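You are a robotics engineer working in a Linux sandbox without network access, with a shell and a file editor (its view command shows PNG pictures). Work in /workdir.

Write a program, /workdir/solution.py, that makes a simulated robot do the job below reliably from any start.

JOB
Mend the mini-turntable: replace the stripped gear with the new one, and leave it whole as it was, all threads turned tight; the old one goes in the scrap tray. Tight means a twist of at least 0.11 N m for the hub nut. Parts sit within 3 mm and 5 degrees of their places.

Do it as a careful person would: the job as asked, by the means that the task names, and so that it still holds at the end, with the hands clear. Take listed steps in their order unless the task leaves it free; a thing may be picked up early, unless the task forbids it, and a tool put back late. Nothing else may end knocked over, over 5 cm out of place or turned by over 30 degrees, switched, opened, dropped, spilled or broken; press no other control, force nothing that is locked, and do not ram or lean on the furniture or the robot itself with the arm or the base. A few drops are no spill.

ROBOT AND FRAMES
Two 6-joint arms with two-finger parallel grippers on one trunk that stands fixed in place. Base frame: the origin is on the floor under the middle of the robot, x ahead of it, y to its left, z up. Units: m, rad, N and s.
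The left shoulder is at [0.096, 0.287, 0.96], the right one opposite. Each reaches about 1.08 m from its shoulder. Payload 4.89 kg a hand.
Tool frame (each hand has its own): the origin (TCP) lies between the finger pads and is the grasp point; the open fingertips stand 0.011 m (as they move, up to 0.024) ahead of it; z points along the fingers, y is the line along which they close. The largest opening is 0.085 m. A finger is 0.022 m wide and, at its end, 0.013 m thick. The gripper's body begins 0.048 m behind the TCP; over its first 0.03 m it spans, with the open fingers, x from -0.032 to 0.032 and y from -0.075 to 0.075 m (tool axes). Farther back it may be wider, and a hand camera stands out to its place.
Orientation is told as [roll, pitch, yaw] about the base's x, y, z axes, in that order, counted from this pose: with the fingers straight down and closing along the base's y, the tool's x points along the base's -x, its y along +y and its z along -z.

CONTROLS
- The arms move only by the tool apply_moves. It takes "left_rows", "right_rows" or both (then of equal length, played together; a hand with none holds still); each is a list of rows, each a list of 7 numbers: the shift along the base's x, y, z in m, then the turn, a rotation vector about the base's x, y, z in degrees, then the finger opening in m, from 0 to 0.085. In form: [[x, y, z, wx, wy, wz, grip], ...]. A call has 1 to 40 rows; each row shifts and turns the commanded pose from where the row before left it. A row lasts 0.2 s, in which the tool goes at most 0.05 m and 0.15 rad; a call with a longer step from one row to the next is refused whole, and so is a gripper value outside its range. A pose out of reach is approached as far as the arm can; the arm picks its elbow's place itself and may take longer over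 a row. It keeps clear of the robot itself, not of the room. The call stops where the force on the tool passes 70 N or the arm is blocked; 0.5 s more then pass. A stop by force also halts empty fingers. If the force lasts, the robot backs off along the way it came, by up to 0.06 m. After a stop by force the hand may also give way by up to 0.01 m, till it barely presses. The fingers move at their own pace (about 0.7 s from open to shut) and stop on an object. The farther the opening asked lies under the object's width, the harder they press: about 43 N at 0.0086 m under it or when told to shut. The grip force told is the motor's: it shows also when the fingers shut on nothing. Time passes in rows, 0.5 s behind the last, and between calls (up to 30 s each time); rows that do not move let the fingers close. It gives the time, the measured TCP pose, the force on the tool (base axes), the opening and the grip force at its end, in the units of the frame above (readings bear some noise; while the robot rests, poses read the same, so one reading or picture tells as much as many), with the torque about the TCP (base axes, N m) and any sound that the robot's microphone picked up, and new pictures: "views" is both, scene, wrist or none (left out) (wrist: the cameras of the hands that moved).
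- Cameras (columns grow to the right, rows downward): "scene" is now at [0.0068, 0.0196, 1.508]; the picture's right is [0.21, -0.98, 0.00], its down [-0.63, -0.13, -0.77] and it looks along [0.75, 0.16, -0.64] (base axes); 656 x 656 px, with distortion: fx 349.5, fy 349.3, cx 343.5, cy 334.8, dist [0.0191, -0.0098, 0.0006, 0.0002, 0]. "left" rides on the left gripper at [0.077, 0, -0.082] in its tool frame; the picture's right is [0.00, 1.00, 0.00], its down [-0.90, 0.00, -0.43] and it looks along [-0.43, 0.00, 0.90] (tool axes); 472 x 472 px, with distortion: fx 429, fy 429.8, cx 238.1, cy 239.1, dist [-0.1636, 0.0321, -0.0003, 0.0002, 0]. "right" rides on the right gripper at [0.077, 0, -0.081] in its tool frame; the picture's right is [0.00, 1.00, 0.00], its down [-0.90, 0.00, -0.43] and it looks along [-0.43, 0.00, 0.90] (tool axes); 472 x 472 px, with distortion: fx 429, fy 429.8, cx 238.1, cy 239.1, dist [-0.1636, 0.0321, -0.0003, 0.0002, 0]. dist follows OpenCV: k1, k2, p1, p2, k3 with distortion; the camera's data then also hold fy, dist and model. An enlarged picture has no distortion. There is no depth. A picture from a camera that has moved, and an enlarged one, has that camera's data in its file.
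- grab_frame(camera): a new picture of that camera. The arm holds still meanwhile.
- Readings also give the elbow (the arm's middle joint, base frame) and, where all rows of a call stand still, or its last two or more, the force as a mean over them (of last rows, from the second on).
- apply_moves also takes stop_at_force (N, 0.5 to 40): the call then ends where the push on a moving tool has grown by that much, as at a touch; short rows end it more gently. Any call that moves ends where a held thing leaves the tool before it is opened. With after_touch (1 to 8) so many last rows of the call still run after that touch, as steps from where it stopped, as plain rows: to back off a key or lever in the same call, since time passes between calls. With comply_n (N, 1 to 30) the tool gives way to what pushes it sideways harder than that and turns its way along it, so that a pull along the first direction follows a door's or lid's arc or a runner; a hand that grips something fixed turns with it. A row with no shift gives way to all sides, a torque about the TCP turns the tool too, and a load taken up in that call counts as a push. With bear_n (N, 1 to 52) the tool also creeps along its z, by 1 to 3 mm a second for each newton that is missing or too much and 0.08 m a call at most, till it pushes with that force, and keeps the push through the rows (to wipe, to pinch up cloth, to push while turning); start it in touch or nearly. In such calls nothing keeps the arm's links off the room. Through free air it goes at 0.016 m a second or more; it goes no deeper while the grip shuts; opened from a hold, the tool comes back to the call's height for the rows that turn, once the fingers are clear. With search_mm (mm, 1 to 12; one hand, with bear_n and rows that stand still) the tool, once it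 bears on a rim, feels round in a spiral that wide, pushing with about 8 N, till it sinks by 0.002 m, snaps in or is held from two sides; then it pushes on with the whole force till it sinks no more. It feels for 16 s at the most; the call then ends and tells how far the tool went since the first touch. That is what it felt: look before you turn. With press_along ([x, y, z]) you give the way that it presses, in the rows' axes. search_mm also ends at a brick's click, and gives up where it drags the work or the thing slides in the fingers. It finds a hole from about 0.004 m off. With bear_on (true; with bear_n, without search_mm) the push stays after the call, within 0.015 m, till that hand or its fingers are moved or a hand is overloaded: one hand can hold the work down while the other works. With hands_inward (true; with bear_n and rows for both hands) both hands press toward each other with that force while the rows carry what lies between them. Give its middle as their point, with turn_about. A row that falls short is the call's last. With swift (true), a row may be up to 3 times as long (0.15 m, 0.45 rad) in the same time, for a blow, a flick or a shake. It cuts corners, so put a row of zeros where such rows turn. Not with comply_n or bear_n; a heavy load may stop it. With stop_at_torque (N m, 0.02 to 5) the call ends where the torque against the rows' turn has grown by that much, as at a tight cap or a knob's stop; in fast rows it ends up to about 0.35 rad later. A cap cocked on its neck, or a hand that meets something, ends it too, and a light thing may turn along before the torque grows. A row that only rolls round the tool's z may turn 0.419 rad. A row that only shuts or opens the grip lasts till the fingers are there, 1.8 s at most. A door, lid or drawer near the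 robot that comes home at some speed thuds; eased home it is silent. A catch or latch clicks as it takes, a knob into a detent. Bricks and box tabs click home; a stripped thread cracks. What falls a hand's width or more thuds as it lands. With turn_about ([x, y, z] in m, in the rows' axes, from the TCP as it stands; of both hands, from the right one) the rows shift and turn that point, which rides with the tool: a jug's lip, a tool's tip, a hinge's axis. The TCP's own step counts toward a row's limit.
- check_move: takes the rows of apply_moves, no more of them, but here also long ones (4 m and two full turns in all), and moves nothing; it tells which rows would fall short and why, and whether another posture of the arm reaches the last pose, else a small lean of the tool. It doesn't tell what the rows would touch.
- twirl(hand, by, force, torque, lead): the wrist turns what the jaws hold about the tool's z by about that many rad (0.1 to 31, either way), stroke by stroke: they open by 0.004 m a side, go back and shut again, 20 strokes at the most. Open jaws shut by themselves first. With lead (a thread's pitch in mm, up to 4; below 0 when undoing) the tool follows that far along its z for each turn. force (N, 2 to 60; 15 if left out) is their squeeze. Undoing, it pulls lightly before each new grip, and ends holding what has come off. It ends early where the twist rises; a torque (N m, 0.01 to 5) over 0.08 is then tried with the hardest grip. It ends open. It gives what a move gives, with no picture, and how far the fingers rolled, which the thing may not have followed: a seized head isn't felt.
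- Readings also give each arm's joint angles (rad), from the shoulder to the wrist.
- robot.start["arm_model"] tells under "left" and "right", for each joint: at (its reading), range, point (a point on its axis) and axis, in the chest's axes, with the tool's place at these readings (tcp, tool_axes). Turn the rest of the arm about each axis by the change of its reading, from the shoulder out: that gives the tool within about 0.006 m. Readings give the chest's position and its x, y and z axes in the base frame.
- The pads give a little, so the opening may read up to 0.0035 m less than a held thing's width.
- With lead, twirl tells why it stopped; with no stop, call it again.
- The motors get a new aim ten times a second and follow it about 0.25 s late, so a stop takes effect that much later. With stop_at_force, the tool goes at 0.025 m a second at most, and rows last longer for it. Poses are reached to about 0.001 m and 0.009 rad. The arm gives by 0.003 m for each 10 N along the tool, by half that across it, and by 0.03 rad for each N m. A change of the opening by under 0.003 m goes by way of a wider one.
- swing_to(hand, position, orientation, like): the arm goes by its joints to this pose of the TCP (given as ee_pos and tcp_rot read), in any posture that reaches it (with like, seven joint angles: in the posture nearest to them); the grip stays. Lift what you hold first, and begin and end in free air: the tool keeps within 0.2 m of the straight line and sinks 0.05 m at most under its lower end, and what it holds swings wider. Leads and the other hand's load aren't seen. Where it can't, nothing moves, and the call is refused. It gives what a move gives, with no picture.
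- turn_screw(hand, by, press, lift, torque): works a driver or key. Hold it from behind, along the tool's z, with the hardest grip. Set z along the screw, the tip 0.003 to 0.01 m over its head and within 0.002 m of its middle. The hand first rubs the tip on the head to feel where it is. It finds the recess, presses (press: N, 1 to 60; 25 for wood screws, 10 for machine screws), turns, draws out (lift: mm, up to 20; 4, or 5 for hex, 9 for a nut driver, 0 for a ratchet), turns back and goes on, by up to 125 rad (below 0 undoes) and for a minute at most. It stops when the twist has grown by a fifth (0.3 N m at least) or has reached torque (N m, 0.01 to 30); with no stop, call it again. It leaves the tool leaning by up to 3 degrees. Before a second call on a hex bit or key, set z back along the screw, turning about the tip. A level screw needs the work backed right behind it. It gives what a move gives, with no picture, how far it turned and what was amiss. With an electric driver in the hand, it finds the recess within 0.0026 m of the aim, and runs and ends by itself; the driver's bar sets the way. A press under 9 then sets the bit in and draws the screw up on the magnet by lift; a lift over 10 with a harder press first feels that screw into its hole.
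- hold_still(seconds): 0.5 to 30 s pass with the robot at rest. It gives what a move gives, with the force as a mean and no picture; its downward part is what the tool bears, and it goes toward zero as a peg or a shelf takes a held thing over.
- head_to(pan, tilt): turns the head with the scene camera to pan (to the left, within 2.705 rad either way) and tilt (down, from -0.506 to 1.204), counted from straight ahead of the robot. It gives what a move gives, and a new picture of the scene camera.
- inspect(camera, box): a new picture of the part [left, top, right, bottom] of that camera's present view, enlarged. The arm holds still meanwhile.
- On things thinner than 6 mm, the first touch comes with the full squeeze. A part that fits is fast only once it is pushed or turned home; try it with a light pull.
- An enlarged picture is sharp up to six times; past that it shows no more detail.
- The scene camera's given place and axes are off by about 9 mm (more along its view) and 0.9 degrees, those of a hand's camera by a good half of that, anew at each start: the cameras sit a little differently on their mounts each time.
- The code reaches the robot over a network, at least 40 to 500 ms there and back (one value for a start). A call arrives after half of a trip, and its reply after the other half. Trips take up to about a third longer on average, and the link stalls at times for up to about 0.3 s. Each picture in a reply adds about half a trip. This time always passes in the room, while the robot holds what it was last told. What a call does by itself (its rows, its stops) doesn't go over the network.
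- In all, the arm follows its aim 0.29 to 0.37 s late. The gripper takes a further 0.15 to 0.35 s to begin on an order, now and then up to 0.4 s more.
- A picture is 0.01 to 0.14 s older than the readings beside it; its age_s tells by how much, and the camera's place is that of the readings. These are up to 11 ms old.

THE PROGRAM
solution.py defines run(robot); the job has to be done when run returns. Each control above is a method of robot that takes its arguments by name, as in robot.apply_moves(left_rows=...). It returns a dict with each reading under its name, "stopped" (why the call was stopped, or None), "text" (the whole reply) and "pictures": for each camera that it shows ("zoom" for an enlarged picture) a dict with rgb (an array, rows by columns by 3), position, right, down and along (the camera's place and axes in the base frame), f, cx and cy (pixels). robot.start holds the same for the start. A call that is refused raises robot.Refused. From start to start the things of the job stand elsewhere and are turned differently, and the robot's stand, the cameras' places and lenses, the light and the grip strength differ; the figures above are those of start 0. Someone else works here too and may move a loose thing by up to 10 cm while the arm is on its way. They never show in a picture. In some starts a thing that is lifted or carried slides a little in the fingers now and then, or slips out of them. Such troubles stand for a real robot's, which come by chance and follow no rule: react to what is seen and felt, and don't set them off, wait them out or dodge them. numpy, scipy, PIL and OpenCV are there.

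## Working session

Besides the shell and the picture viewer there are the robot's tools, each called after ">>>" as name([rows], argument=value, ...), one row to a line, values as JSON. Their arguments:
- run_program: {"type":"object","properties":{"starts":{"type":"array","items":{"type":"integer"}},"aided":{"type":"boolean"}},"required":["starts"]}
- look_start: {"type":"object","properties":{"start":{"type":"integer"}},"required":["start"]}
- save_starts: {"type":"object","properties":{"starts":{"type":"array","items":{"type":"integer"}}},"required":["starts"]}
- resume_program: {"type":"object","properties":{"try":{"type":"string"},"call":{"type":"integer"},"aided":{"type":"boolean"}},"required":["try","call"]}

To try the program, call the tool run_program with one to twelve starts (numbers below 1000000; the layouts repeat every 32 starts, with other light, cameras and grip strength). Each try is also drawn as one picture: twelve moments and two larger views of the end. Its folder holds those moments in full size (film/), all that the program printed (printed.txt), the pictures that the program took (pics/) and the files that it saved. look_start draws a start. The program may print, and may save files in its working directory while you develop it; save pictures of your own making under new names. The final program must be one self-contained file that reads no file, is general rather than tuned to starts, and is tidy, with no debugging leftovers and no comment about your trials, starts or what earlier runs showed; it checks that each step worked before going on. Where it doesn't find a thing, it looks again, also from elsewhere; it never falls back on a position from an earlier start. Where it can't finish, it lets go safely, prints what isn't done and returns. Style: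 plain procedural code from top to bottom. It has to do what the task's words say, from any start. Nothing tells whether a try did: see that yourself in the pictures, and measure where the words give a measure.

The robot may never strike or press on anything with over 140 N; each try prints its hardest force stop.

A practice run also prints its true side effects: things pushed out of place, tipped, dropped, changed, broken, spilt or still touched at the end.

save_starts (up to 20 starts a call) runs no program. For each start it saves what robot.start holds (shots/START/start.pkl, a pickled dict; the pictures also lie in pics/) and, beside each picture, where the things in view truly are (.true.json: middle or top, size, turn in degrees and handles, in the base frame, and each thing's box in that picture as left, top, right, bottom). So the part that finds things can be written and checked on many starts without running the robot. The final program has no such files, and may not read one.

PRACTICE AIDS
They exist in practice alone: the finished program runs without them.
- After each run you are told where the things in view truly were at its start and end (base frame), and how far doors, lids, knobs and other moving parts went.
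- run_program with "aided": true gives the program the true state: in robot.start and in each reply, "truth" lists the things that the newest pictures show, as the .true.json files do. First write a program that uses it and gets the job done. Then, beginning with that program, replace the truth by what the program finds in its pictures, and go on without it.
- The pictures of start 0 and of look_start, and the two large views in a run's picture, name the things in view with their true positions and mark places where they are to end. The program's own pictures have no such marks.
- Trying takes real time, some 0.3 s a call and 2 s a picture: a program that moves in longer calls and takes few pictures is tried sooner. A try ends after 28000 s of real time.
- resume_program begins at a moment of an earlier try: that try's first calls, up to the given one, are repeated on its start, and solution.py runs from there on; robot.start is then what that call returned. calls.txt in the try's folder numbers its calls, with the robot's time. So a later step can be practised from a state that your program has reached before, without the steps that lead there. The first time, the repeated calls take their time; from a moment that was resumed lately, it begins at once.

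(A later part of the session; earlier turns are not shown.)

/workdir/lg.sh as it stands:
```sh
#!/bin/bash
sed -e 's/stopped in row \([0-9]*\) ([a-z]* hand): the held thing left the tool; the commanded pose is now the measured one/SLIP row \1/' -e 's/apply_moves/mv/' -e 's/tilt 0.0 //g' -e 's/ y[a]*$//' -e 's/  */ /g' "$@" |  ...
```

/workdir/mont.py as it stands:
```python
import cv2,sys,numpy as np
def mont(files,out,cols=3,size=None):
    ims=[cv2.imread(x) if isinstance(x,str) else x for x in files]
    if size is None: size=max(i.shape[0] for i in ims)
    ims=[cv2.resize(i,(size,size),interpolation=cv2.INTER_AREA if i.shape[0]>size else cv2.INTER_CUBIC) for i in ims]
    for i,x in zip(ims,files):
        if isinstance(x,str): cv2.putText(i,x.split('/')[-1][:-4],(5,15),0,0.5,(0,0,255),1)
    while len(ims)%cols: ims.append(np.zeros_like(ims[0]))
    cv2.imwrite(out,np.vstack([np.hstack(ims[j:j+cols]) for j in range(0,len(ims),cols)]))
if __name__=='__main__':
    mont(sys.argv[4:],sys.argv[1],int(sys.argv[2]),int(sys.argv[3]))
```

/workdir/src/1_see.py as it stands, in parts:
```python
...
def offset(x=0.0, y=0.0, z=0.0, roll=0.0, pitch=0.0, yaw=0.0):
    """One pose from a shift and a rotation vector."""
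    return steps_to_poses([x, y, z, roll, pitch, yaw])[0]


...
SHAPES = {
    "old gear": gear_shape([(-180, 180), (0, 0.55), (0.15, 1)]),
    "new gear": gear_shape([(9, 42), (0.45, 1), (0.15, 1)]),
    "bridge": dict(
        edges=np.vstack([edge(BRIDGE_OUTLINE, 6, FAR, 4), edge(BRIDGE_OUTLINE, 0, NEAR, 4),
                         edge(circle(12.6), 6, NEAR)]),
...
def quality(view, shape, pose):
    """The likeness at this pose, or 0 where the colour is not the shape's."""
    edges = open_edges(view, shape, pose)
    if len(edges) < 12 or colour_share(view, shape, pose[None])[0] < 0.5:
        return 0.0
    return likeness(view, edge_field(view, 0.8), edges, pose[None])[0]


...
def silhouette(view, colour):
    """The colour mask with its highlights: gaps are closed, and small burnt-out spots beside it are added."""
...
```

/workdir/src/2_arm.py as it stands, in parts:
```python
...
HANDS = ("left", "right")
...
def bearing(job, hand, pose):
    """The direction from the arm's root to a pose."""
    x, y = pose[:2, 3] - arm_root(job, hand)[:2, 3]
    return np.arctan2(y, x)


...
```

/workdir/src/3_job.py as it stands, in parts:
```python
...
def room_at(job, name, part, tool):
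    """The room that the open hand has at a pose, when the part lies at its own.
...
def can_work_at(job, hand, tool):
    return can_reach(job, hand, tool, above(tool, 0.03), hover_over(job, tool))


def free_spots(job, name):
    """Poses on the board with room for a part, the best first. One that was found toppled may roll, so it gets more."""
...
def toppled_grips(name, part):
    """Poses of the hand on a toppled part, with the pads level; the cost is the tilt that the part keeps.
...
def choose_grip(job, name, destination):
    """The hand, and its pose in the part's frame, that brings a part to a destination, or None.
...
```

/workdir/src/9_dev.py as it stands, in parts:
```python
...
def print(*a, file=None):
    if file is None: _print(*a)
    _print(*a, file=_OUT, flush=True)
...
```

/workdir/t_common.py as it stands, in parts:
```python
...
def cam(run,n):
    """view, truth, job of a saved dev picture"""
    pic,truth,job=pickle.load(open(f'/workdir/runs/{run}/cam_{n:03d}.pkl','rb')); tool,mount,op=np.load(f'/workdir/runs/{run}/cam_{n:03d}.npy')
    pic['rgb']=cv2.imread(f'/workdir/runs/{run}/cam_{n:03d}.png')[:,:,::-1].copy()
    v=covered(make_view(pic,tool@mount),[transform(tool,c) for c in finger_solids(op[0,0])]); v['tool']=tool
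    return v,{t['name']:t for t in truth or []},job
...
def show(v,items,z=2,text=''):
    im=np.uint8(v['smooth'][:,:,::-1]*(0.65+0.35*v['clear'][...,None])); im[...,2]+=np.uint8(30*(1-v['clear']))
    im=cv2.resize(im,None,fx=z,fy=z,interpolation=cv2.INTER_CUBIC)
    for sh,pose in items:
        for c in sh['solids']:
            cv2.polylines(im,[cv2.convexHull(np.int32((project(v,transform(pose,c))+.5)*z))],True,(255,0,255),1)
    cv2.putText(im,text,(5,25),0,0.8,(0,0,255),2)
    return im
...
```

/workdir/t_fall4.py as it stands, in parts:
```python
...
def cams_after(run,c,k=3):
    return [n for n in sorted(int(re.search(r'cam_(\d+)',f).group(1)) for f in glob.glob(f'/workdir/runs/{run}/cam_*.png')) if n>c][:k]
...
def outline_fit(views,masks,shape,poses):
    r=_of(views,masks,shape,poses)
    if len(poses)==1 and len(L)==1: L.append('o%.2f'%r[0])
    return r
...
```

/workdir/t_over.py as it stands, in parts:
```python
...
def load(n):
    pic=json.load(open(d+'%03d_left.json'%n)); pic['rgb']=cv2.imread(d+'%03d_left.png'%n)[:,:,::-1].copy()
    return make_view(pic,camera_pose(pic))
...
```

>>> run_program(starts=[12,4,22,9], aided=true)

```text
start 12: the program ran to its end; ended at 503 s after 147 calls; force stops 0; side effects: none; picture: runs/040_start12/film.png
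truly, at the start (base frame, m): gear middle [0.807, -0.024, 0.781], turned -27.0 degrees; mini-turntable platter middle [0.76, 0.23, 0.826], turned -45.0 degrees; hub nut middle [0.76, 0.23, 0.844], turned -45.0 degrees; scrap tray top [0.866, 0.069, 0.769], turned -57.0 degrees; mini-turntable base middle [0.76, 0.23, 0.807], turned -45.0 degrees; repair board middle [0.746, 0.216, 0.756], turned -45.0 degrees; scrap tray middle [0.866, 0.069, 0.776], turned -57.0 degrees
truly, at the end (base frame, m): gear middle [0.908, 0.166, 0.781], turned -15.0 degrees; gear bridge middle [0.662, 0.363, 0.768], turned -45.0 degrees; slip ring middle [0.601, 0.452, 0.769], turned -45.0 degrees; mini-turntable platter middle [0.527, 0.35, 0.776], turned -45.0 degrees; hub nut middle [0.687, 0.438, 0.772], turned -13.0 degrees; stripped gear middle [0.864, 0.069, 0.785], turned -57.0 degrees; scrap tray top [0.866, 0.069, 0.769], turned -57.0 degrees
cannot topple
RECOVERED new gear
cannot topple
RECOVERED new gear
cannot topple
RECOVERED new gear
Done: the new gear is in, the hub nut is tight and the stripped gear lies in the scrap tray.
real 818 s, cpu 35 s, calls 147

start 4: the program ran to its end; ended at 1695 s after 456 calls; force stops 0; side effects: none; picture: runs/040_start4/film.png
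truly, at the start (base frame, m): gear middle [0.479, -0.527, 0.781], turned 170.0 degrees; mini-turntable platter middle [0.6, -0.425, 0.826], turned -90.0 degrees; hub nut middle [0.6, -0.425, 0.844], turned -90.0 degrees; scrap tray top [0.595, -0.585, 0.769], turned 10.0 degrees; scrap tray middle [0.595, -0.585, 0.776], turned 10.0 degrees; mini-turntable base middle [0.6, -0.425, 0.807], turned -90.0 degrees; repair board middle [0.58, -0.425, 0.756], turned -90.0 degrees
truly, at the end (base frame, m): gear middle [0.486, -0.599, 0.781], turned 180.0 degrees; gear bridge middle [0.625, -0.262, 0.768], turned -90.0 degrees; slip ring middle [0.646, -0.155, 0.769], turned -90.0 degrees; mini-turntable platter middle [0.52, -0.175, 0.776], turned -90.0 degrees; hub nut middle [0.695, -0.225, 0.772], turned -74.0 degrees; stripped gear middle [0.595, -0.587, 0.785], turned -79.0 degrees; scrap tray top [0.595, -0.586, 0.769], turned 10.0 degrees; mini-turntable base middle [0.6, -0.425, 0.807], turned -90.0 degrees; repair board middle [0.58, -0.425, 0.756], turned -90.0 degrees; scrap tray middle [0.595, -0.586, 0.776], turned 10.0 degrees
WEDGED new gear (19.2 -23.5 45.1) yaw -164.6 tilt 123.7
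   grip pinch on tilt 115
   grip plain on tilt 129
RECOVERED new gear
WEDGED new gear (-5.4 -28.8 45.8) yaw -145.3 tilt 125.6
   grip pinch on tilt 123
   grip pinch on tilt 123
   grip pinch on tilt 123
   grip pinch on tilt 125
   grip pinch on tilt 124
   grip pinch on tilt 125
   grip pinch on tilt 124
   grip plain on tilt 125
RECOVERED new gear
WEDGED new gear (46.2 -107.3 25.8) yaw -19.9 tilt 123.1
   grip pinch on tilt 125
   grip pinch on tilt 124
   grip plain on tilt 124
RECOVERED new gear
Done: the new gear is in, the hub nut is tight and the stripped gear lies in the scrap tray.
real 2780 s, cpu 610 s, calls 456

start 22: the program ran to its end; ended at 1249 s after 379 calls; force stops 0; side effects: none; picture: runs/040_start22/film.png
truly, at the start (base frame, m): gear middle [0.785, 0.085, 0.781], turned 44.0 degrees; mini-turntable platter middle [0.831, 0.23, 0.826], turned -45.0 degrees; hub nut middle [0.831, 0.23, 0.844], turned -45.0 degrees; scrap tray top [0.965, 0.131, 0.769], turned 47.0 degrees; yellow painting t-shirt middle [0.7, 0.724, 0.784]
truly, at the end (base frame, m): gear middle [0.854, 0.061, 0.781], turned -105.0 degrees; gear bridge middle [0.729, 0.359, 0.768], turned -53.0 degrees; slip ring middle [0.672, 0.452, 0.769], turned -45.0 degrees; mini-turntable platter middle [0.597, 0.35, 0.776], turned -45.0 degrees; hub nut middle [0.756, 0.439, 0.772], turned 105.0 degrees; stripped gear middle [0.967, 0.133, 0.785], turned 168.0 degrees; scrap tray top [0.965, 0.131, 0.769], turned 48.0 degrees
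WEDGED new gear (33.5 -20.6 45.2) yaw -164.1 tilt 124.1
RECOVERED new gear
WEDGED new gear (-2.8 -31.0 44.5) yaw 0.1 tilt 122.3
   grip pinch on tilt 123
   grip plain on tilt 126
RECOVERED new gear
WEDGED new gear (-110.0 77.6 25.6) yaw 97.8 tilt 122.3
   grip pinch on tilt 110
   grip plain on tilt 125
RECOVERED new gear
Done: the new gear is in, the hub nut is tight and the stripped gear lies in the scrap tray.
real 2054 s, cpu 340 s, calls 379

start 9: the program ran to its end; ended at 750 s after 199 calls; force stops 0; side effects: none; picture: runs/040_start9/film.png
truly, at the start (base frame, m): gear middle [0.83, -0.18, 0.781], turned -49.0 degrees; mini-turntable platter middle [0.796, 0.053, 0.826], turned -45.0 degrees; hub nut middle [0.796, 0.053, 0.844], turned -45.0 degrees; scrap tray top [0.99, -0.142, 0.769], turned -45.0 degrees; mini-turntable base middle [0.796, 0.053, 0.807], turned -45.0 degrees; repair board middle [0.781, 0.039, 0.756], turned -45.0 degrees
truly, at the end (base frame, m): gear middle [0.83, -0.18, 0.781], turned -49.0 degrees; gear bridge middle [0.697, 0.185, 0.768], turned -45.0 degrees; mini-turntable platter middle [0.563, 0.172, 0.776], turned -45.0 degrees; stripped gear middle [0.992, -0.132, 0.785], turned 75.0 degrees; scrap tray top [0.99, -0.142, 0.769], turned -45.0 degrees; mini-turntable base middle [0.795, 0.053, 0.807], turned -45.0 degrees; repair board middle [0.781, 0.039, 0.756], turned -45.0 degrees; scrap tray middle [0.99, -0.142, 0.776], turned -45.0 degrees; turntable leaflet middle [1.079, 0.208, 0.873], turned -40.0 degrees
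old gear: the old gear is not where it was expected; trying again
Traceback (most recent call last):
  File "solution.py", line 1715, in run
    try: _run(robot)
         ~~~~^^^^^^^
  File "solution.py", line 1644, in run
    step(job)
    ~~~~^^^^^
  File "solution.py", line 1602, in scrap_old_gear
    carry(job, "old gear", "tray")
    ~~~~~^^^^^^^^^^^^^^^^^^^^^^^^^
  File "solution.py", line 1688, in w
    r = fn(*a, **k)
  File "solution.py", line 1436, in carry
    if not job["held"] and lies_at(job, name, locate(job, name), destination):
                                              ~~~~~~^^^^^^^^^^^
  File "solution.py", line 1429, in locate
    search_lost(job, name)
    ~~~~~~~~~~~^^^^^^^^^^^
  File "solution.py", line 1688, in w
    r = fn(*a, **k)
  File "solution.py", line 946, in search_lost
    pose = match_lost(job, views, name, centre) if len(views) > 1 else None
           ~~~~~~~~~~^^^^^^^^^^^^^^^^^^^^^^^^^^
  File "solution.py", line 1783, in match_lost
    if _FAILS[0] > 4: raise ValueError("lost")
                      ^^^^^^^^^^^^^^^^^^^^^^^^
ValueError: lost

real 1261 s, cpu 190 s, calls 199
```

```bash
cd /workdir; sed -n '/CARRY old gear tray/,$p' runs/040_start9/log.txt | head -40 | ./lg.sh; echo; sed -n '/WEDGED new gear (-5.4/,/RECOVERED/p' runs/040_start4/log.txt | grep -v "any way" | ./lg.sh
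```

```text
[89 371s] CARRY old gear tray
[91 376s] axis (794.8 52.9 765.0) yaw -45.0 q[0.91] TRUE [0.795, 0.053] foot 0.765 yaw -45.0 tilt 0
[91 376s] confirm old gear True (795.1 53.1 790.0) yaw -44.4 q[0.5] TRUE [0.794, 0.052] foot 0.79 yaw -45.0 tilt 0
[94 383s] shut left (794.7 53.3 827.0) yaw -14.5 tilt 0.1 w 20.2 44.9
[97 394s] mv (703.4 -39.4 801.7) yaw -15.0 tilt 0.1 w 20.2 TOUCH [-0.3, -0.5, -0.1] aim (703.0 -38.6 828.1)
[97 394s] release (703.8 -39.5 764.7) yaw -45.0 tilt 0.1 [-0.3, -0.5, -0.1]
[102 400s] confirm old gear True (703.7 -39.7 765.0) yaw -45.2 q[0.63] TRUE [0.703, -0.041] foot 0.765 yaw -45.0 tilt 0
[120 458s] calibrated right (703.6 -39.6 764.8) yaw -45.4 [-76.7 0.4 79.7] q[0.09, 0.59, 0.06, 0.05, 0.08] TRUE [0.721, 0.261] foot 0.765 yaw 93.0 tilt 0
[123 465s] confirm old gear True (703.8 -39.8 764.8) yaw -45.4 q[0.61] TRUE [0.703, -0.041] foot 0.765 yaw -45.0 tilt 0
[128 474s] shut right (708.0 -35.8 800.5) yaw 44.5 tilt 22.9 w 20.1 44.9
[131 485s] release (989.4 -140.2 768.9) yaw 75.1 tilt 0.2 [1.3, 0.0, 2.4]
old gear: the old gear is not where it was expected; trying again
[136 492s] FALLEN old gear (989.4 -140.2 769.0) yaw 75.1 tilt 0.0
 any way (991.2 -132.1 768.6) yaw 15.1 tilt 0.5 0.68 
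 any way (992.9 -133.1 780.9) yaw -62.7 tilt 171.6 0.64 
 any way (991.4 -132.2 768.4) yaw -45.2 tilt 0.8 0.63 
 any way (993.9 -132.7 768.1) yaw 27.2 tilt 125.5 0.56 
 any way (991.3 -131.8 769.0) yaw -165.2 tilt 0.5 0.66 
 any way (990.8 -130.0 787.2) yaw 121.2 tilt 166.2 0.64 
 any way (1081.6 -408.4 775.7) yaw -135.4 tilt 31.0 0.5 
 any way (948.5 -419.9 854.1) yaw -50.2 tilt 88.7 0.29 
 any way (604.6 -137.9 752.0) yaw 0.0 0.0 
 any way (604.6 -137.9 752.0) yaw 0.0 0.0 
Traceback (most recent call last):
 File "solution.py", line 1715, in run
 try: _run(robot)
 ~~~~^^^^^^^
 File "solution.py", line 1644, in run
 step(job)
 ~~~~^^^^^
 File "solution.py", line 1602, in scrap_old_gear
 carry(job, "old gear", "tray")
 ~~~~~^^^^^^^^^^^^^^^^^^^^^^^^^
 File "solution.py", line 1688, in w
 r = fn(*a, **k)
 File "solution.py", line 1436, in carry
 if not job["held"] and lies_at(job, name, locate(job, name), destination):
 ~~~~~~^^^^^^^^^^^
 File "solution.py", line 1429, in locate
 search_lost(job, name)

WEDGED new gear (-5.4 -28.8 45.8) yaw -145.3 tilt 125.6
[212 779s] CARRY new gear board
[212 779s] FALLEN new gear (571.3 -419.5 810.8) yaw 124.6 tilt 125.6
[219 795s] found new gear (581.9 -448.8 814.8) yaw -157.1 tilt 122.6 TRUE [0.594, -0.444] foot 0.768 yaw -22.0 tilt 122
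 grip pinch on tilt 123
[223 832s] shut right (597.5 -454.3 849.1) yaw -76.1 tilt 14.5 w 12.0 35.4
[226 845s] mv (475.8 -608.7 828.9) yaw -73.2 tilt 0.1 w 7.8 TOUCH [0.5, 0.7, 1.4] aim (475.9 -609.4 852.7) 
[226 845s] release (463.3 -612.3 793.0) yaw 179.4 tilt 122.6 [0.5, 0.7, 1.4]
[229 849s] FALLEN new gear (463.3 -612.3 765.0) yaw 179.4 tilt 0.0
[236 862s] found new gear (487.2 -576.7 790.3) yaw 160.9 tilt 123.4 TRUE [0.499, -0.581] foot 0.744 yaw 53.0 tilt 123
 grip pinch on tilt 123
[240 899s] shut right (498.8 -580.1 824.3) yaw -109.1 tilt 0.5 w 13.3 34.7
[243 906s] mv (478.6 -597.7 827.4) yaw -120.0 tilt 0.3 w 7.9 TOUCH [0.3, 0.0, 0.0] aim (478.1 -597.6 849.5) 
[243 906s] release (467.1 -591.6 793.3) yaw 150.2 tilt 123.2 [0.3, 0.0, 0.0]
[246 911s] FALLEN new gear (467.1 -591.6 765.0) yaw 150.2 tilt 0.0
[253 926s] found new gear (489.5 -604.6 790.6) yaw 150.6 tilt 123.4 TRUE [0.501, -0.611] foot 0.744 yaw 42.0 tilt 123
 grip pinch on tilt 123
[257 966s] shut right (499.7 -611.0 824.0) yaw 60.9 tilt 0.6 w 13.2 34.4
[260 974s] mv (477.4 -599.5 827.8) yaw 60.0 tilt 0.2 w 7.9 TOUCH [0.5, 0.8, 0.0] aim (477.4 -598.7 849.2) 
[260 974s] release (466.4 -592.5 794.2) yaw 150.0 tilt 123.2 [0.5, 0.8, 0.0]
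[263 978s] FALLEN new gear (466.4 -592.5 765.0) yaw 150.0 tilt 0.0
[270 992s] found new gear (488.8 -605.0 791.1) yaw 146.0 tilt 125.1 TRUE [0.5, -0.612] foot 0.744 yaw 40.0 tilt 123
 grip pinch on tilt 125
[274 1033s] shut right (499.3 -612.7 825.2) yaw 55.9 tilt 0.7 w 12.9 35.4
[277 1040s] mv (478.0 -598.7 828.6) yaw 59.6 tilt 0.3 w 8.0 TOUCH [1.0, 0.1, -0.1] aim (478.4 -599.1 850.7) 
[277 1040s] release (466.5 -591.4 794.3) yaw 150.0 tilt 125.2 [1.0, 0.1, -0.1]
[280 1044s] FALLEN new gear (466.5 -591.4 765.0) yaw 150.0 tilt 0.0
[287 1058s] found new gear (488.6 -603.8 790.4) yaw 149.3 tilt 124.1 TRUE [0.5, -0.61] foot 0.744 yaw 43.0 tilt 123
 grip pinch on tilt 124
[291 1099s] shut right (498.6 -610.6 823.8) yaw 59.8 tilt 0.7 w 13.3 34.8
[294 1106s] mv (477.8 -599.5 827.2) yaw 60.3 tilt 0.5 w 8.1 TOUCH [0.0, 0.7, 1.5] aim (477.2 -599.1 849.5) 
[294 1106s] release (466.4 -592.4 793.7) yaw 149.3 tilt 124.2 [0.0, 0.7, 1.5]
[297 1110s] FALLEN new gear (466.4 -592.4 765.0) yaw 149.3 tilt 0.0
[304 1124s] found new gear (487.9 -605.4 791.3) yaw 150.6 tilt 124.8 TRUE [0.5, -0.612] foot 0.744 yaw 44.0 tilt 123
 grip pinch on tilt 125
[308 1165s] shut right (498.9 -611.4 824.7) yaw 60.7 tilt 0.8 w 12.8 34.8
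[311 1172s] mv (478.1 -598.4 828.9) yaw 59.8 w 8.3 TOUCH [0.0, 0.0, 1.1] aim (478.7 -598.3 849.7) 
[311 1172s] release (466.4 -591.8 795.3) yaw 149.8 tilt 124.8 [0.0, 0.0, 1.1]
[314 1176s] FALLEN new gear (466.4 -591.8 765.0) yaw 149.8 tilt 0.0
[322 1191s] found new gear (488.6 -603.8 791.5) yaw 145.3 tilt 124.2 TRUE [0.5, -0.611] foot 0.744 yaw 42.0 tilt 123
 grip pinch on tilt 124
[326 1232s] shut right (499.8 -611.1 825.2) yaw 55.3 tilt 0.5 w 12.8 35.2
[329 1238s] mv (478.2 -598.3 828.7) yaw 60.1 tilt 0.2 w 8.0 TOUCH [-0.8, 0.4, 1.0] aim (478.1 -598.3 849.9) 
[329 1238s] release (466.5 -592.0 794.8) yaw 150.3 tilt 124.1 [-0.8, 0.4, 1.0]
[332 1243s] FALLEN new gear (466.5 -592.0 765.0) yaw 150.3 tilt 0.0
[339 1257s] found new gear (485.0 -627.3 791.1) yaw -174.2 tilt 125.1 TRUE [0.498, -0.626] foot 0.752 yaw 7.0 tilt 123
 grip plain on tilt 125
[343 1297s] shut right (517.5 -623.9 791.2) yaw -174.1 tilt 28.6 w 22.9 34.3
[346 1306s] mv (496.9 -601.4 816.5) yaw -150.1 tilt 45.9 w 22.9 TOUCH [0.3, 0.6, -0.4] aim (496.8 -600.7 841.0) 
[346 1306s] release (489.4 -605.7 785.0) yaw -150.1 tilt 50.6 [0.3, 0.6, -0.4]
[349 1311s] FALLEN new gear (489.4 -605.7 765.0) yaw -150.1 tilt 0.0
[356 1326s] found new gear (481.2 -610.0 765.2) yaw 89.6 TRUE [0.481, -0.61] foot 0.765 yaw -150.0 tilt 0
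RECOVERED new gear
```

```bash
cd /workdir && ls runs/040_start4/state*; cat > t_head.py <<'EOF'
from t_common import *
import sys
for f in sys.argv[1:]:
    job=pickle.load(open(f,'rb')); job['held']=None; job['misses']=[]
    job['things'].pop('new gear',None)
    job['held']='new gear'; job['toppled']=True
    spot=free_spots(job,'new gear')[0]; job['held']=None
    print(f,(np.linalg.inv(job['things']['frame'])@spot)[:2,3].round(2), 'bearing',[round(np.degrees(bearing(job,h,spot))) for h in HANDS],job['main'])
    for yaw in range(-180,180,30):
        p=offset(*spot[:2,3],job['level']+0.026,yaw=np.radians(yaw))@offset(pitch=-np.radians(123))
        job['things']['new gear']=p
        out=[]
        for pose,cost in toppled_grips('new gear',p):
            if cost==5.6: continue
            tool=p@pose
            out.append('%.1f r%d %s'%(cost,1000*room_at(job,'new gear',p,tool),''.join(h[0] for h in HANDS if can_work_at(job,h,tool))))
        t=time.time(); c=choose_grip(job,'new gear','board')
        print(yaw,out,'->',None if c is None else (c[0],'pinch' if abs(c[1][2,1])>0.5 else 'plain'),round(time.time()-t,1))
EOF
python3 t_head.py runs/040_start4/state_246* runs/040_start22/$(ls runs/040_start22 | grep fallen | tail -1)
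```

```text
runs/040_start4/state_022_undo.pkl
runs/040_start4/state_033_nut_board.pkl
runs/040_start4/state_040_platter_board.pkl
runs/040_start4/state_052_ring_board.pkl
runs/040_start4/state_065_bridge_board.pkl
runs/040_start4/state_077_old_gear_tray.pkl
runs/040_start4/state_113_fallen_new_gear.pkl
runs/040_start4/state_130_fallen_new_gear.pkl
runs/040_start4/state_130_new_gear_board.pkl
runs/040_start4/state_147_fallen_new_gear.pkl
runs/040_start4/state_164_fallen_new_gear.pkl
runs/040_start4/state_195_fallen_new_gear.pkl
runs/040_start4/state_212_fallen_new_gear.pkl
runs/040_start4/state_212_new_gear_board.pkl
runs/040_start4/state_229_fallen_new_gear.pkl
runs/040_start4/state_246_fallen_new_gear.pkl
runs/040_start4/state_263_fallen_new_gear.pkl
runs/040_start4/state_280_fallen_new_gear.pkl
runs/040_start4/state_297_fallen_new_gear.pkl
runs/040_start4/state_314_fallen_new_gear.pkl
runs/040_start4/state_332_fallen_new_gear.pkl
runs/040_start4/state_349_fallen_new_gear.pkl
runs/040_start4/state_379_fallen_new_gear.pkl
runs/040_start4/state_396_fallen_new_gear.pkl
runs/040_start4/state_396_new_gear_board.pkl
runs/040_start4/state_413_fallen_new_gear.pkl
runs/040_start4/state_430_fallen_new_gear.pkl
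runs/040_start4/state_447_fallen_new_gear.pkl
runs/040_start4/state_246_fallen_new_gear.pkl [ 0.18 -0.11] bearing [-67, -23] right
-180 ['3.4 r8 r', '4.4 r9 r', '5.4 r11 r', '6.8 r11 r', '5.8 r9 r', '4.8 r8 r', '3.8 r2 r'] -> ('right', 'plain') 2.0
-150 ['3.4 r3 r', '4.4 r5 r', '5.4 r4 r', '6.8 r4 r', '5.8 r5 r', '4.8 r3 r', '3.8 r0 r'] -> ('right', 'plain') 1.6
-120 ['3.4 r0 r', '4.4 r0 r', '5.4 r-1 r', '6.8 r-1 r', '5.8 r0 r', '4.8 r0 r', '3.8 r0 r'] -> ('right', 'pinch') 2.2
-90 ['3.4 r7 r', '4.4 r7 r', '5.4 r7 r', '6.8 r7 r', '5.8 r7 r', '4.8 r7 r', '3.8 r6 r'] -> ('right', 'plain') 1.8
-60 ['3.4 r17 r', '4.4 r19 r', '5.4 r19 r', '6.8 r19 r', '5.8 r19 r', '4.8 r17 r', '3.8 r19 r'] -> ('right', 'plain') 1.7
-30 ['3.4 r31 r', '4.4 r30 r', '5.4 r25 r', '6.8 r25 ', '5.8 r30 ', '4.8 r31 ', '3.8 r33 '] -> ('right', 'plain') 1.6
0 ['3.4 r51 r', '4.4 r45 r', '5.4 r40 r', '6.8 r40 r', '5.8 r45 r', '4.8 r51 r', '3.8 r51 '] -> ('right', 'plain') 1.7
30 ['3.4 r55 r', '4.4 r52 r', '5.4 r47 r', '6.8 r47 r', '5.8 r52 r', '4.8 r55 r', '3.8 r57 r'] -> ('right', 'plain') 2.2
60 ['3.4 r27 r', '4.4 r24 r', '5.4 r19 r', '6.8 r19 r', '5.8 r24 r', '4.8 r27 r', '3.8 r28 r'] -> ('right', 'plain') 1.9
90 ['3.4 r16 r', '4.4 r17 r', '5.4 r17 r', '6.8 r17 r', '5.8 r17 r', '4.8 r16 r', '3.8 r15 r'] -> ('right', 'plain') 1.6
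120 ['3.4 r3 ', '4.4 r3 r', '5.4 r2 r', '6.8 r2 r', '5.8 r3 r', '4.8 r3 r', '3.8 r0 r'] -> ('right', 'plain') 1.7
150 ['3.4 r0 ', '4.4 r0 ', '5.4 r-1 ', '6.8 r-1 r', '5.8 r0 r', '4.8 r0 r', '3.8 r0 r'] -> ('right', 'pinch') 1.3
runs/040_start22/state_367_fallen_new_gear.pkl [ 0.14 -0.11] bearing [-25, 31] left
-180 ['3.4 r12 ', '4.4 r17 ', '5.4 r19 l', '6.8 r19 l', '5.8 r17 ', '4.8 r12 ', '3.8 r6 '] -> ('left', 'pinch') 1.7
-150 ['3.4 r1 ', '4.4 r17 ', '5.4 r17 l', '6.8 r17 l', '5.8 r17 ', '4.8 r16 ', '3.8 r14 '] -> ('left', 'pinch') 2.0
-120 ['3.4 r5 ', '4.4 r3 l', '5.4 r2 l', '6.8 r2 l', '5.8 r3 l', '4.8 r5 ', '3.8 r6 '] -> ('left', 'plain') 1.5
-90 ['3.4 r0 l', '4.4 r13 l', '5.4 r12 l', '6.8 r12 l', '5.8 r13 l', '4.8 r12 l', '3.8 r6 l'] -> ('left', 'plain') 1.5
-60 ['3.4 r14 l', '4.4 r17 l', '5.4 r19 l', '6.8 r19 l', '5.8 r17 l', '4.8 r14 l', '3.8 r7 l'] -> ('left', 'plain') 1.7
-30 ['3.4 r8 lr', '4.4 r8 lr', '5.4 r5 l', '6.8 r5 ', '5.8 r8 lr', '4.8 r8 lr', '3.8 r6 r'] -> ('left', 'plain') 2.5
0 ['3.4 r11 lr', '4.4 r13 lr', '5.4 r11 lr', '6.8 r11 lr', '5.8 r13 lr', '4.8 r11 lr', '3.8 r11 lr'] -> ('left', 'plain') 1.3
30 ['3.4 r27 lr', '4.4 r29 lr', '5.4 r32 lr', '6.8 r32 l', '5.8 r29 l', '4.8 r27 l', '3.8 r29 l'] -> ('left', 'plain') 1.7
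60 ['3.4 r42 lr', '4.4 r43 lr', '5.4 r44 lr', '6.8 r44 lr', '5.8 r43 lr', '4.8 r42 lr', '3.8 r43 lr'] -> ('left', 'plain') 1.6
90 ['3.4 r49 r', '4.4 r51 r', '5.4 r49 l', '6.8 r49 l', '5.8 r51 r', '4.8 r49 r', '3.8 r50 r'] -> ('right', 'plain') 1.7
120 ['3.4 r27 ', '4.4 r25 ', '5.4 r24 l', '6.8 r24 l', '5.8 r25 ', '4.8 r27 ', '3.8 r30 '] -> ('left', 'pinch') 2.0
150 ['3.4 r12 ', '4.4 r17 ', '5.4 r19 ', '6.8 r19 ', '5.8 r17 ', '4.8 r12 ', '3.8 r6 '] -> ('left', 'pinch') 1.4
```

```bash
cd /workdir && sed -n 260,513p src/1_see.py; ls runs/040_start9/cam_1[3-5]*.png
```

```text
    return pixels, along, (facing * edges[:, 6] >= 0) & (sample(view["clear"], pixels) > 0.9)


def open_edges(view, shape, pose):
    """The edges of a shape that its own higher solids do not hide."""
    edges = shape["edges"]
    pixels = project(view, transform(pose, edges[:, :3]))[None]
    keep = np.ones(len(edges), bool)
    for corners in shape["solids"]:
        hidden = sample(covered(view, [transform(pose, corners)])["clear"], pixels)[0] < 0.9
        lower = edges[:, 2] < corners[:, 2].max() - 0.002
        own_foot = (edges[:, 6] == NEAR) & (edges[:, 2] >= corners[:, 2].min() - 0.0001)
        keep &= ~(hidden & lower & ~own_foot)
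    return edges[keep]


def edge_field(view, blur):
    """How strongly, and in which direction, an edge runs near each pixel."""
    image = np.log(view["smooth"] + 25)
    across, down = cv2.Sobel(image, -1, 1, 0) / 8, cv2.Sobel(image, -1, 0, 1) / 8
    tensor = np.dstack([(down * down - across * across).sum(axis=2), (-2 * across * down).sum(axis=2),
                        (down * down + across * across).sum(axis=2)])
    tensor = cv2.GaussianBlur(tensor, (0, 0), blur)
    return tensor[..., :2] / (tensor[..., 2:] + 0.002 / blur)


def likeness(view, field, edges, poses):
    """From 0 to 1: how well the edges lie on those of the picture at each pose."""
    pixels, along, shows = trace(view, edges, poses)
    found = sample(field, pixels)
    agree = (found[..., 0] * (along[..., 0] ** 2 - along[..., 1] ** 2)
             + found[..., 1] * 2 * along[..., 0] * along[..., 1])
    return (agree * shows).sum(axis=1) / np.maximum(shows.sum(axis=1), 0.3 * len(edges))


def colour_mask(view, colour):
    """1 where the view has this colour, else 0."""
    low, high = np.array(colour, float).T
    return np.float32(cv2.inRange(view["hsv"], low, high) > 0) * view["clear"]


def colour_at(view, shape, pose):
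    """Narrow ranges round the colour that a thing has in this light."""
    pixels = project(view, transform(pose[None], shape["patch"]))
    hue, saturation, _ = np.median(sample(view["hsv"], pixels)[0], axis=0)
    return [(hue - 4 - 6 * saturation, hue + 4 + 6 * saturation), (0.68 * saturation, 1.35 * saturation), (0.05, 1)]


def colour_share(view, shape, poses):
    """The share of the shape's patch that has the shape's colour at each pose."""
    mask, shares = colour_mask(view, shape["colour"]), []
    for first in range(0, len(poses), 20000):
        pixels = project(view, transform(poses[first:first + 20000], shape["patch"]))
        shares.append(sample(mask, pixels).sum(axis=1) / np.maximum(sample(view["clear"], pixels).sum(axis=1), 3))
    return np.concatenate(shares)


def ranked(view, edges, poses, blur):
    """The poses in the order of their likeness, the best first."""
    field = edge_field(view, blur)
    scores = [likeness(view, field, edges, poses[first:first + 2000]) for first in range(0, len(poses), 2000)]
    return poses[np.argsort(-np.concatenate(scores))]


def grid(pose, **axes):
    """Poses round a pose; each named axis is given as (span to either side, step)."""
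    ranges = []
    for name in ("x", "y", "z", "roll", "pitch", "yaw"):
        span, step = axes.get(name, (0, 1))
        ranges.append(step * np.arange(-round(span / step), round(span / step) + 1))
    return pose @ steps_to_poses(np.stack(np.meshgrid(*ranges), axis=-1).reshape(-1, 6))


def nearest_edges(view, edges, pose, width):
    """For the edges that show: their points, the picture's edge beside each, and its normal."""
    pixels, along, shows = (values[0] for values in trace(view, edges, pose[None]))
    normals = along[:, ::-1] * [1, -1]
    shifts = np.arange(-width - 1, width + 1.01, 0.5)
    lines = pixels[:, None] + shifts[:, None] * normals[:, None]
    profile = np.mean([sample(view["smooth"], lines + k * along[:, None]) for k in (-1, 0, 1)], axis=0)
    slope = np.linalg.norm(profile[:, 2:] - profile[:, :-2], axis=2)
    before, middle, after, shifts = slope[:, :-2], slope[:, 1:-1], slope[:, 2:], shifts[2:-2]
    weight = middle * (middle >= before) * (middle >= after) * np.exp(-(shifts / width) ** 2)
    weight *= sample(view["clear"], lines[:, 2:-2]) > 0.9
    best = np.arange(len(edges)), weight.argmax(axis=1)
    bend = np.minimum(before[best] - 2 * middle[best] + after[best], -1e-6)
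    shift = shifts[best[1]] + 0.25 * (before[best] - after[best]) / bend
    good = shows & (weight[best] > 3)
    return edges[good, :3], (pixels + shift[:, None] * normals)[good], normals[good]


def fit(views, shape, pose, slack, widths, mount_slack=(0,) * 6, seeds=None):
    """Fit a shape's pose, and with mount_slack the camera's mount, to the views.

    A slack is the likely error along x, y, z and round them; 0 keeps that value.
    Edges are sought within each width in turn (pixels), at first round the seeds,
    which are poses as each view alone shows them.
    Gives the pose, the mount's correction and the median miss in pixels.
    """
    slack = np.r_[slack, mount_slack].astype(float)
    free = np.flatnonzero(slack)
    change = np.zeros(12)
    seeds = seeds or [pose] * len(views)
    edges = [open_edges(view, shape, seed) for view, seed in zip(views, seeds)]

    def applied(values):
        move, mount = steps_to_poses(values.reshape(2, 6))
        return pose @ move, [dict(view, frame=view["frame"] @ mount) for view in views]

    def misses(values):
        moved, turned = applied(values)
        return np.concatenate([((project(view, transform(moved, points)) - pixels) * normals).sum(axis=1)
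                               for view, (points, pixels, normals) in zip(turned, matches)])

    for width in widths:
        matches = [nearest_edges(*triple, width) for triple in zip(applied(change)[1], edges, seeds)]
        if sum(len(points) for points, _, _ in matches) < 8:
            return pose, np.eye(4), np.inf
        for _ in range(5):
            miss = misses(change)
            slopes = np.column_stack([(misses(change + 1e-6 * np.eye(12)[k]) - miss) / 1e-6 for k in free])
            weighted = slopes.T / (1 + (miss / max(0.4, 1.5 * np.median(abs(miss)))) ** 2)
            change[free] -= np.linalg.solve(weighted @ slopes + np.diag(slack[free] ** -2),
                                            weighted @ miss + change[free] / slack[free] ** 2)
        seeds = [applied(change)[0]] * len(views)
    return seeds[0], offset(*change[6:]), np.median(abs(misses(change)))


def pixel_size(view, pose):
    return np.linalg.norm(pose[:3, 3] - view["frame"][:3, 3]) / view["focal"][0]


def radius_of(shape):
    return np.linalg.norm(shape["edges"][:, :2], axis=1).max()


def quality(view, shape, pose):
    """The likeness at this pose, or 0 where the colour is not the shape's."""
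    edges = open_edges(view, shape, pose)
    if len(edges) < 12 or colour_share(view, shape, pose[None])[0] < 0.5:
        return 0.0
    return likeness(view, edge_field(view, 0.8), edges, pose[None])[0]


def match_near(view, shape, guess, span=0.004, turn=0.15, rise=0.0):
    """The pose near a guess at which the shape fits best, and its quality.

    It may shift by span and turn by turn in its own plane, and leave that plane by rise.
    """
    edges = open_edges(view, shape, guess)
    if len(edges) < 12:
        return guess, 0.0
    pixel = pixel_size(view, guess)
    swell = rise * radius_of(shape) / (pixel * pixel * view["focal"][0])
    step = (2 + swell / 2) * pixel
    turn = min(turn, shape["period"] / 2)
    poses = grid(guess, x=(span, step), y=(span, step), yaw=(turn, np.radians(2.5)))
    pose = fit([view], shape, ranked(view, edges, poses, 1.2 + swell / 2)[0],
               [0.005, 0.005, rise, 0, 0, turn], (round(3 + 1.5 * swell), round(2 + swell / 2), 2))[0]
    return pose, quality(view, shape, pose)


def match_wide(view, shape, centre, span, rise=0.0, allowed=None):
    """The best level pose of the shape in a wide square, and its quality."""
    pixel = pixel_size(view, centre)
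    step = max(radius_of(shape) / 16, 0.002, 2.5 * pixel)
    places = grid(centre, x=(span, step), y=(span, step))
    places = places[colour_share(view, shape, places) > 0.2]
    if allowed and len(places):
        places = places[allowed(places)]
    turns = grid(np.eye(4), yaw=(shape["period"] / 2, np.radians(10)))
    poses = (places[:, None] @ turns).reshape(-1, 4, 4)
    if len(poses):
        poses = poses[colour_share(view, shape, poses) >= 0.5]
    if len(poses):
        poses = ranked(view, shape["edges"][::2], poses, 0.6 * step / pixel)
    best = centre, 0.0
    for _ in range(4):
        if len(poses):
            best = max(best, match_near(view, shape, poses[0], step, np.pi / 6, rise), key=lambda pair: pair[1])
            poses = poses[np.linalg.norm(poses[:, :2, 3] - poses[0, :2, 3], axis=1) > 0.02]
    return best


def silhouette(view, colour):
    """The colour mask with its highlights: gaps are closed, and small burnt-out spots beside it are added."""
    disc = cv2.getStructuringElement(cv2.MORPH_ELLIPSE, (13, 13))
    mask = colour_mask(view, colour)
    _, spots = cv2.connectedComponents(np.uint8(view["smooth"][..., 0] > 250))
    areas, touching = (np.bincount(spots.ravel(), weights) for weights in (None, cv2.dilate(mask, disc).ravel()))
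    highlights = ((areas < 7000) & (touching > 0.1 * areas))[spots] * view["clear"]
    return cv2.morphologyEx(np.maximum(mask, highlights), cv2.MORPH_CLOSE, disc)


def outline_fit(views, masks, shape, poses):
    """Up to 1: how well the shape's outline at each pose parts its colour from the rest of the views."""
    rims = [np.split(corners, 2) for corners in shape["solids"]]
    rims = [(rim[::max(1, len(rim) // 12)], np.vstack(pair).mean(axis=0)) for pair in rims for rim in pair]
    corners = np.vstack([rim for rim, _ in rims])
    core = np.vstack([0.85 * rim + 0.15 * middle for rim, middle in rims])
    directions = circle(1)
    inside, outside, seen = 0, 0, 0
    for view, mask in zip(views, masks):
        pixels = project(view, transform(poses, corners))
        outline = pixels[np.arange(len(poses))[:, None], (pixels @ directions.T).argmax(axis=1)] + directions
        sides = np.roll(outline, -1, axis=1) - outline
        lengths = np.linalg.norm(sides, axis=2)
        beyond = sum(sample(mask, outline + share * sides) for share in (0.17, 0.5, 0.83)) / 3
        outside += (beyond * lengths).sum(axis=1) / lengths.sum(axis=1)
        pixels = project(view, transform(poses, core))
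        inside += sample(mask, pixels).mean(axis=1)
        seen += sample(view["clear"], pixels).mean(axis=1)
    return (inside - outside) / np.maximum(seen, 0.6 * len(views))


def match_fallen(views, masks, shape, places, tilts):
    """The pose that best fits all views, with the shape's middle near one of the places, and its quality.

    Poses within the range of tilts are shaken by ever smaller steps, and the better ones are kept.
    A part that stands is judged mostly by its edges, a toppled one by its outline.
    """
    random, toppled = np.random.default_rng(0), tilts[0] > 0
    radius, pixel = radius_of(shape), pixel_size(views[0], places[len(places) // 2])
    middle = offset(z=np.vstack(shape["solids"])[:, 2].mean())
    probes = transform(places, patch(circle(600 * radius, corners=4), 0))
    shares = np.sort([np.concatenate([sample(mask, project(view, batch)).mean(axis=1)
                                      for batch in np.array_split(probes, 50)])
                      for view, mask in zip(views, masks)], axis=0)[-2:].min(axis=0)
    if shares.max() < 0.45:
        return places[0], 0.0
    seeds = places[random.choice(np.flatnonzero(shares >= 0.45), 4000)]
    turns = random.uniform([0, tilts[0], 0], [2 * np.pi, tilts[1] * toppled, 2 * np.pi], (4000, 3))
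    seeds[:, :3, :3] = Rotation.from_euler("ZYZ", turns).as_matrix()
    spread = np.array([radius / 12] * 3 + [0.3] * 3)
    edges = shape["edges"][::max(1, len(shape["edges"]) // 60)]
    for count, blur in zip((600, 300, 150, 80, 40, 20, 10, 6), np.geomspace(max(3, radius / 10 / pixel), 1.5, 8)):
        steps = random.normal(size=(len(seeds), max(5, 5000 // len(seeds)), 6)) * spread
        steps[:, 0] = 0
        tried = np.repeat(seeds, steps.shape[1], axis=0) @ steps_to_poses(steps.reshape(-1, 6))
        poses = tried @ np.linalg.inv(middle)
        scores = outline_fit(views, [cv2.GaussianBlur(mask, (0, 0), blur) for mask in masks], shape, poses)
        by_edges = np.mean([likeness(view, edge_field(view, blur), edges, poses) for view in views], axis=0)
        scores += (0.3 if toppled else 2) * by_edges
        scores = (scores * (tilts[0] <= tilt_of(poses)) * (tilt_of(poses) <= tilts[1])).reshape(len(seeds), -1)
        seeds = tried.reshape(len(seeds), -1, 4, 4)[np.arange(len(seeds)), scores.argmax(axis=1)]
        seeds = seeds[np.argsort(-scores.max(axis=1))[:count]]
        spread = 0.6 * blur * pixel * np.array([1, 1, 1.5, 2 / radius, 2 / radius, 1.5 / radius])
    poses = seeds @ np.linalg.inv(middle)
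    if toppled:
        return poses[0], outline_fit(views, masks, shape, poses[:1])[0]
    slack = [0.005, 0.005, 0.005, 0.2, 0.2, 0.2 * bool(shape["period"])]
    poses = [fit(views, shape, pose, slack, (4, 3, 2))[0] for pose in poses]
    scores = [np.median([quality(view, shape, pose) for view in views]) for pose in poses]
    return poses[np.argmax(scores)], max(scores)
runs/040_start9/cam_135.png
runs/040_start9/cam_142.png
runs/040_start9/cam_144.png
runs/040_start9/cam_150.png
runs/040_start9/cam_154.png
runs/040_start9/cam_156.png
```

```bash
cd /workdir && cat > t_9.py <<'EOF'
from t_common import *
run='040_start9'; name='old gear'; shape=SHAPES[name]
ims=[]
v,t,job=cam(run,135); print(job['colours']); ims.append(show(v,[(shape,job['things'][name])],1)); 
V=[cam(run,n) for n in cams_after(run,136,2)]; views=[x[0] for x in V]; job=V[0][2]
masks=[silhouette(v,job['colours'].get(name,shape['colour'])) for v in views]
pose=offset(0.9912,-0.1321,0.7686,yaw=np.radians(15))
print(outline_fit(views,masks,shape,pose[None]),[quality(v,shape,pose) for v in views])
for v,m in zip(views,masks):
    ims.append(show(v,[(shape,pose)],1)); ims.append(np.uint8(np.dstack([m]*3)*255))
ims.append(ims[0]*0)
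cv2.imwrite('m_a.png',np.vstack([np.hstack(ims[:3]),np.hstack(ims[3:])]))
EOF
python3 t_9.py; sed -n 126,137p runs/040_start9/calls.txt; cat t_fall4.py
```

```text
{'nut': [(np.float32(26.618269), np.float32(45.258636)), (np.float32(0.60295427), np.float32(1.1970416)), (0.05, 1)], 'old gear': [(np.float32(32.957912), np.float32(45.175854)), (np.float32(0.23901676), np.float32(0.47451857)), (0.05, 1)]}
[0.53642577] [np.float64(0.6860244930121802), np.float64(0.6465498910936106)]
126 470.7 s apply_moves
127 471.9 s apply_moves
128 473.5 s apply_moves
129 475.6 s apply_moves
130 481.6 s apply_moves
131 485.0 s apply_moves
132 486.6 s apply_moves
133 487.9 s apply_moves
134 489.3 s apply_moves
135 489.4 s grab_frame
136 491.6 s apply_moves
137 497.4 s apply_moves
import sys,os
SRC=os.environ.get('SRC','src')
import json,time,glob,pickle,re,collections
for _f in ('1_see','2_arm','3_job'): exec(open('/workdir/%s/%s.py'%(SRC,_f)).read())
NAMES = {"nut": "hub nut", "platter": "mini-turntable platter", "ring": "slip ring", "bridge": "gear bridge","old gear": "stripped gear", "new gear": "gear"}
def camx(run,n,g):
    pic,truth,job=pickle.load(open(f'/workdir/runs/{run}/cam_{n:03d}.pkl','rb')); tool,mount,op=np.load(f'/workdir/runs/{run}/cam_{n:03d}.npy')
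    pic['rgb']=np.uint8(np.clip(cv2.imread(f'/workdir/runs/{run}/cam_{n:03d}.png')[:,:,::-1]*np.array(g),0,255))
    return covered(make_view(pic,tool@mount),[transform(tool,c) for c in finger_solids(op[0,0])]),{t['name']:t for t in truth or []},job
def cams_after(run,c,k=3):
    return [n for n in sorted(int(re.search(r'cam_(\d+)',f).group(1)) for f in glob.glob(f'/workdir/runs/{run}/cam_*.png')) if n>c][:k]
want=sys.argv[1]; gain=eval(sys.argv[2]); _mf=match_fallen; L=[]
def match_fallen(*a,**k):
    r=_mf(*a,**k); L.append(round(float(r[1]),2)); return r
_of=outline_fit
def outline_fit(views,masks,shape,poses):
    r=_of(views,masks,shape,poses)
    if len(poses)==1 and len(L)==1: L.append('o%.2f'%r[0])
    return r
for pat in sys.argv[3:]:
  for f in sorted(glob.glob(f'runs/{pat}/log.txt')):
    run=f.split('/')[1]; cnt=0; log=open(f).read()
    for l in log.split('\n'):
        m=re.match(r'\[(\d+) .*FALLEN (nut|old gear|new gear|ring|bridge|platter) ',l)
        if not m or want not in m[2] and want!='all': continue
        cnt+=1
        if cnt>int(os.environ.get('MAX',99)): break
        ns=cams_after(run,int(m[1])); vs=[camx(run,n,gain) for n in ns]
        if len(vs)<3: continue
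        job=vs[0][2]; views=[v[0] for v in vs]; t={}
        for v in vs: t=v[1].get(NAMES[m[2]],t)
        if not t or np.linalg.norm(np.array(t['centre'][:2])-job['lost at'][:2,3])>0.11: cnt-=1; continue
        centre=offset(*job['lost at'][:2,3],job['level']+0.035); L.clear(); t0=time.time()
        job['colours']={}
        c=re.search(r'\[(\d+) \d+s\]\s+confirm %s True'%m[2],log)
        if c and m[2] in TOPPLING:
            v,_,j=camx(run,int(c[1]),gain); job['colours'][m[2]]=colour_at(v,SHAPES[m[2]],j['things'][m[2]])
        elif m[2] in TOPPLING: cnt-=1; continue
        p=match_lost(job,views,m[2],centre)
        if p is None: print(run,m[1],m[2],'NONE',L,t.get('centre'),t.get('tilt'),flush=True); continue
        mid=(p@offset(z=t['size'][2]/2))[:3,3]
        print(run,m[1],m[2],'tilt %.0f true %s'%(np.degrees(tilt_of(p)),t.get('tilt')),'miss',np.round(1000*(mid-t.get('centre',0)),0),L,'%.0fs'%(time.time()-t0),flush=True)
```

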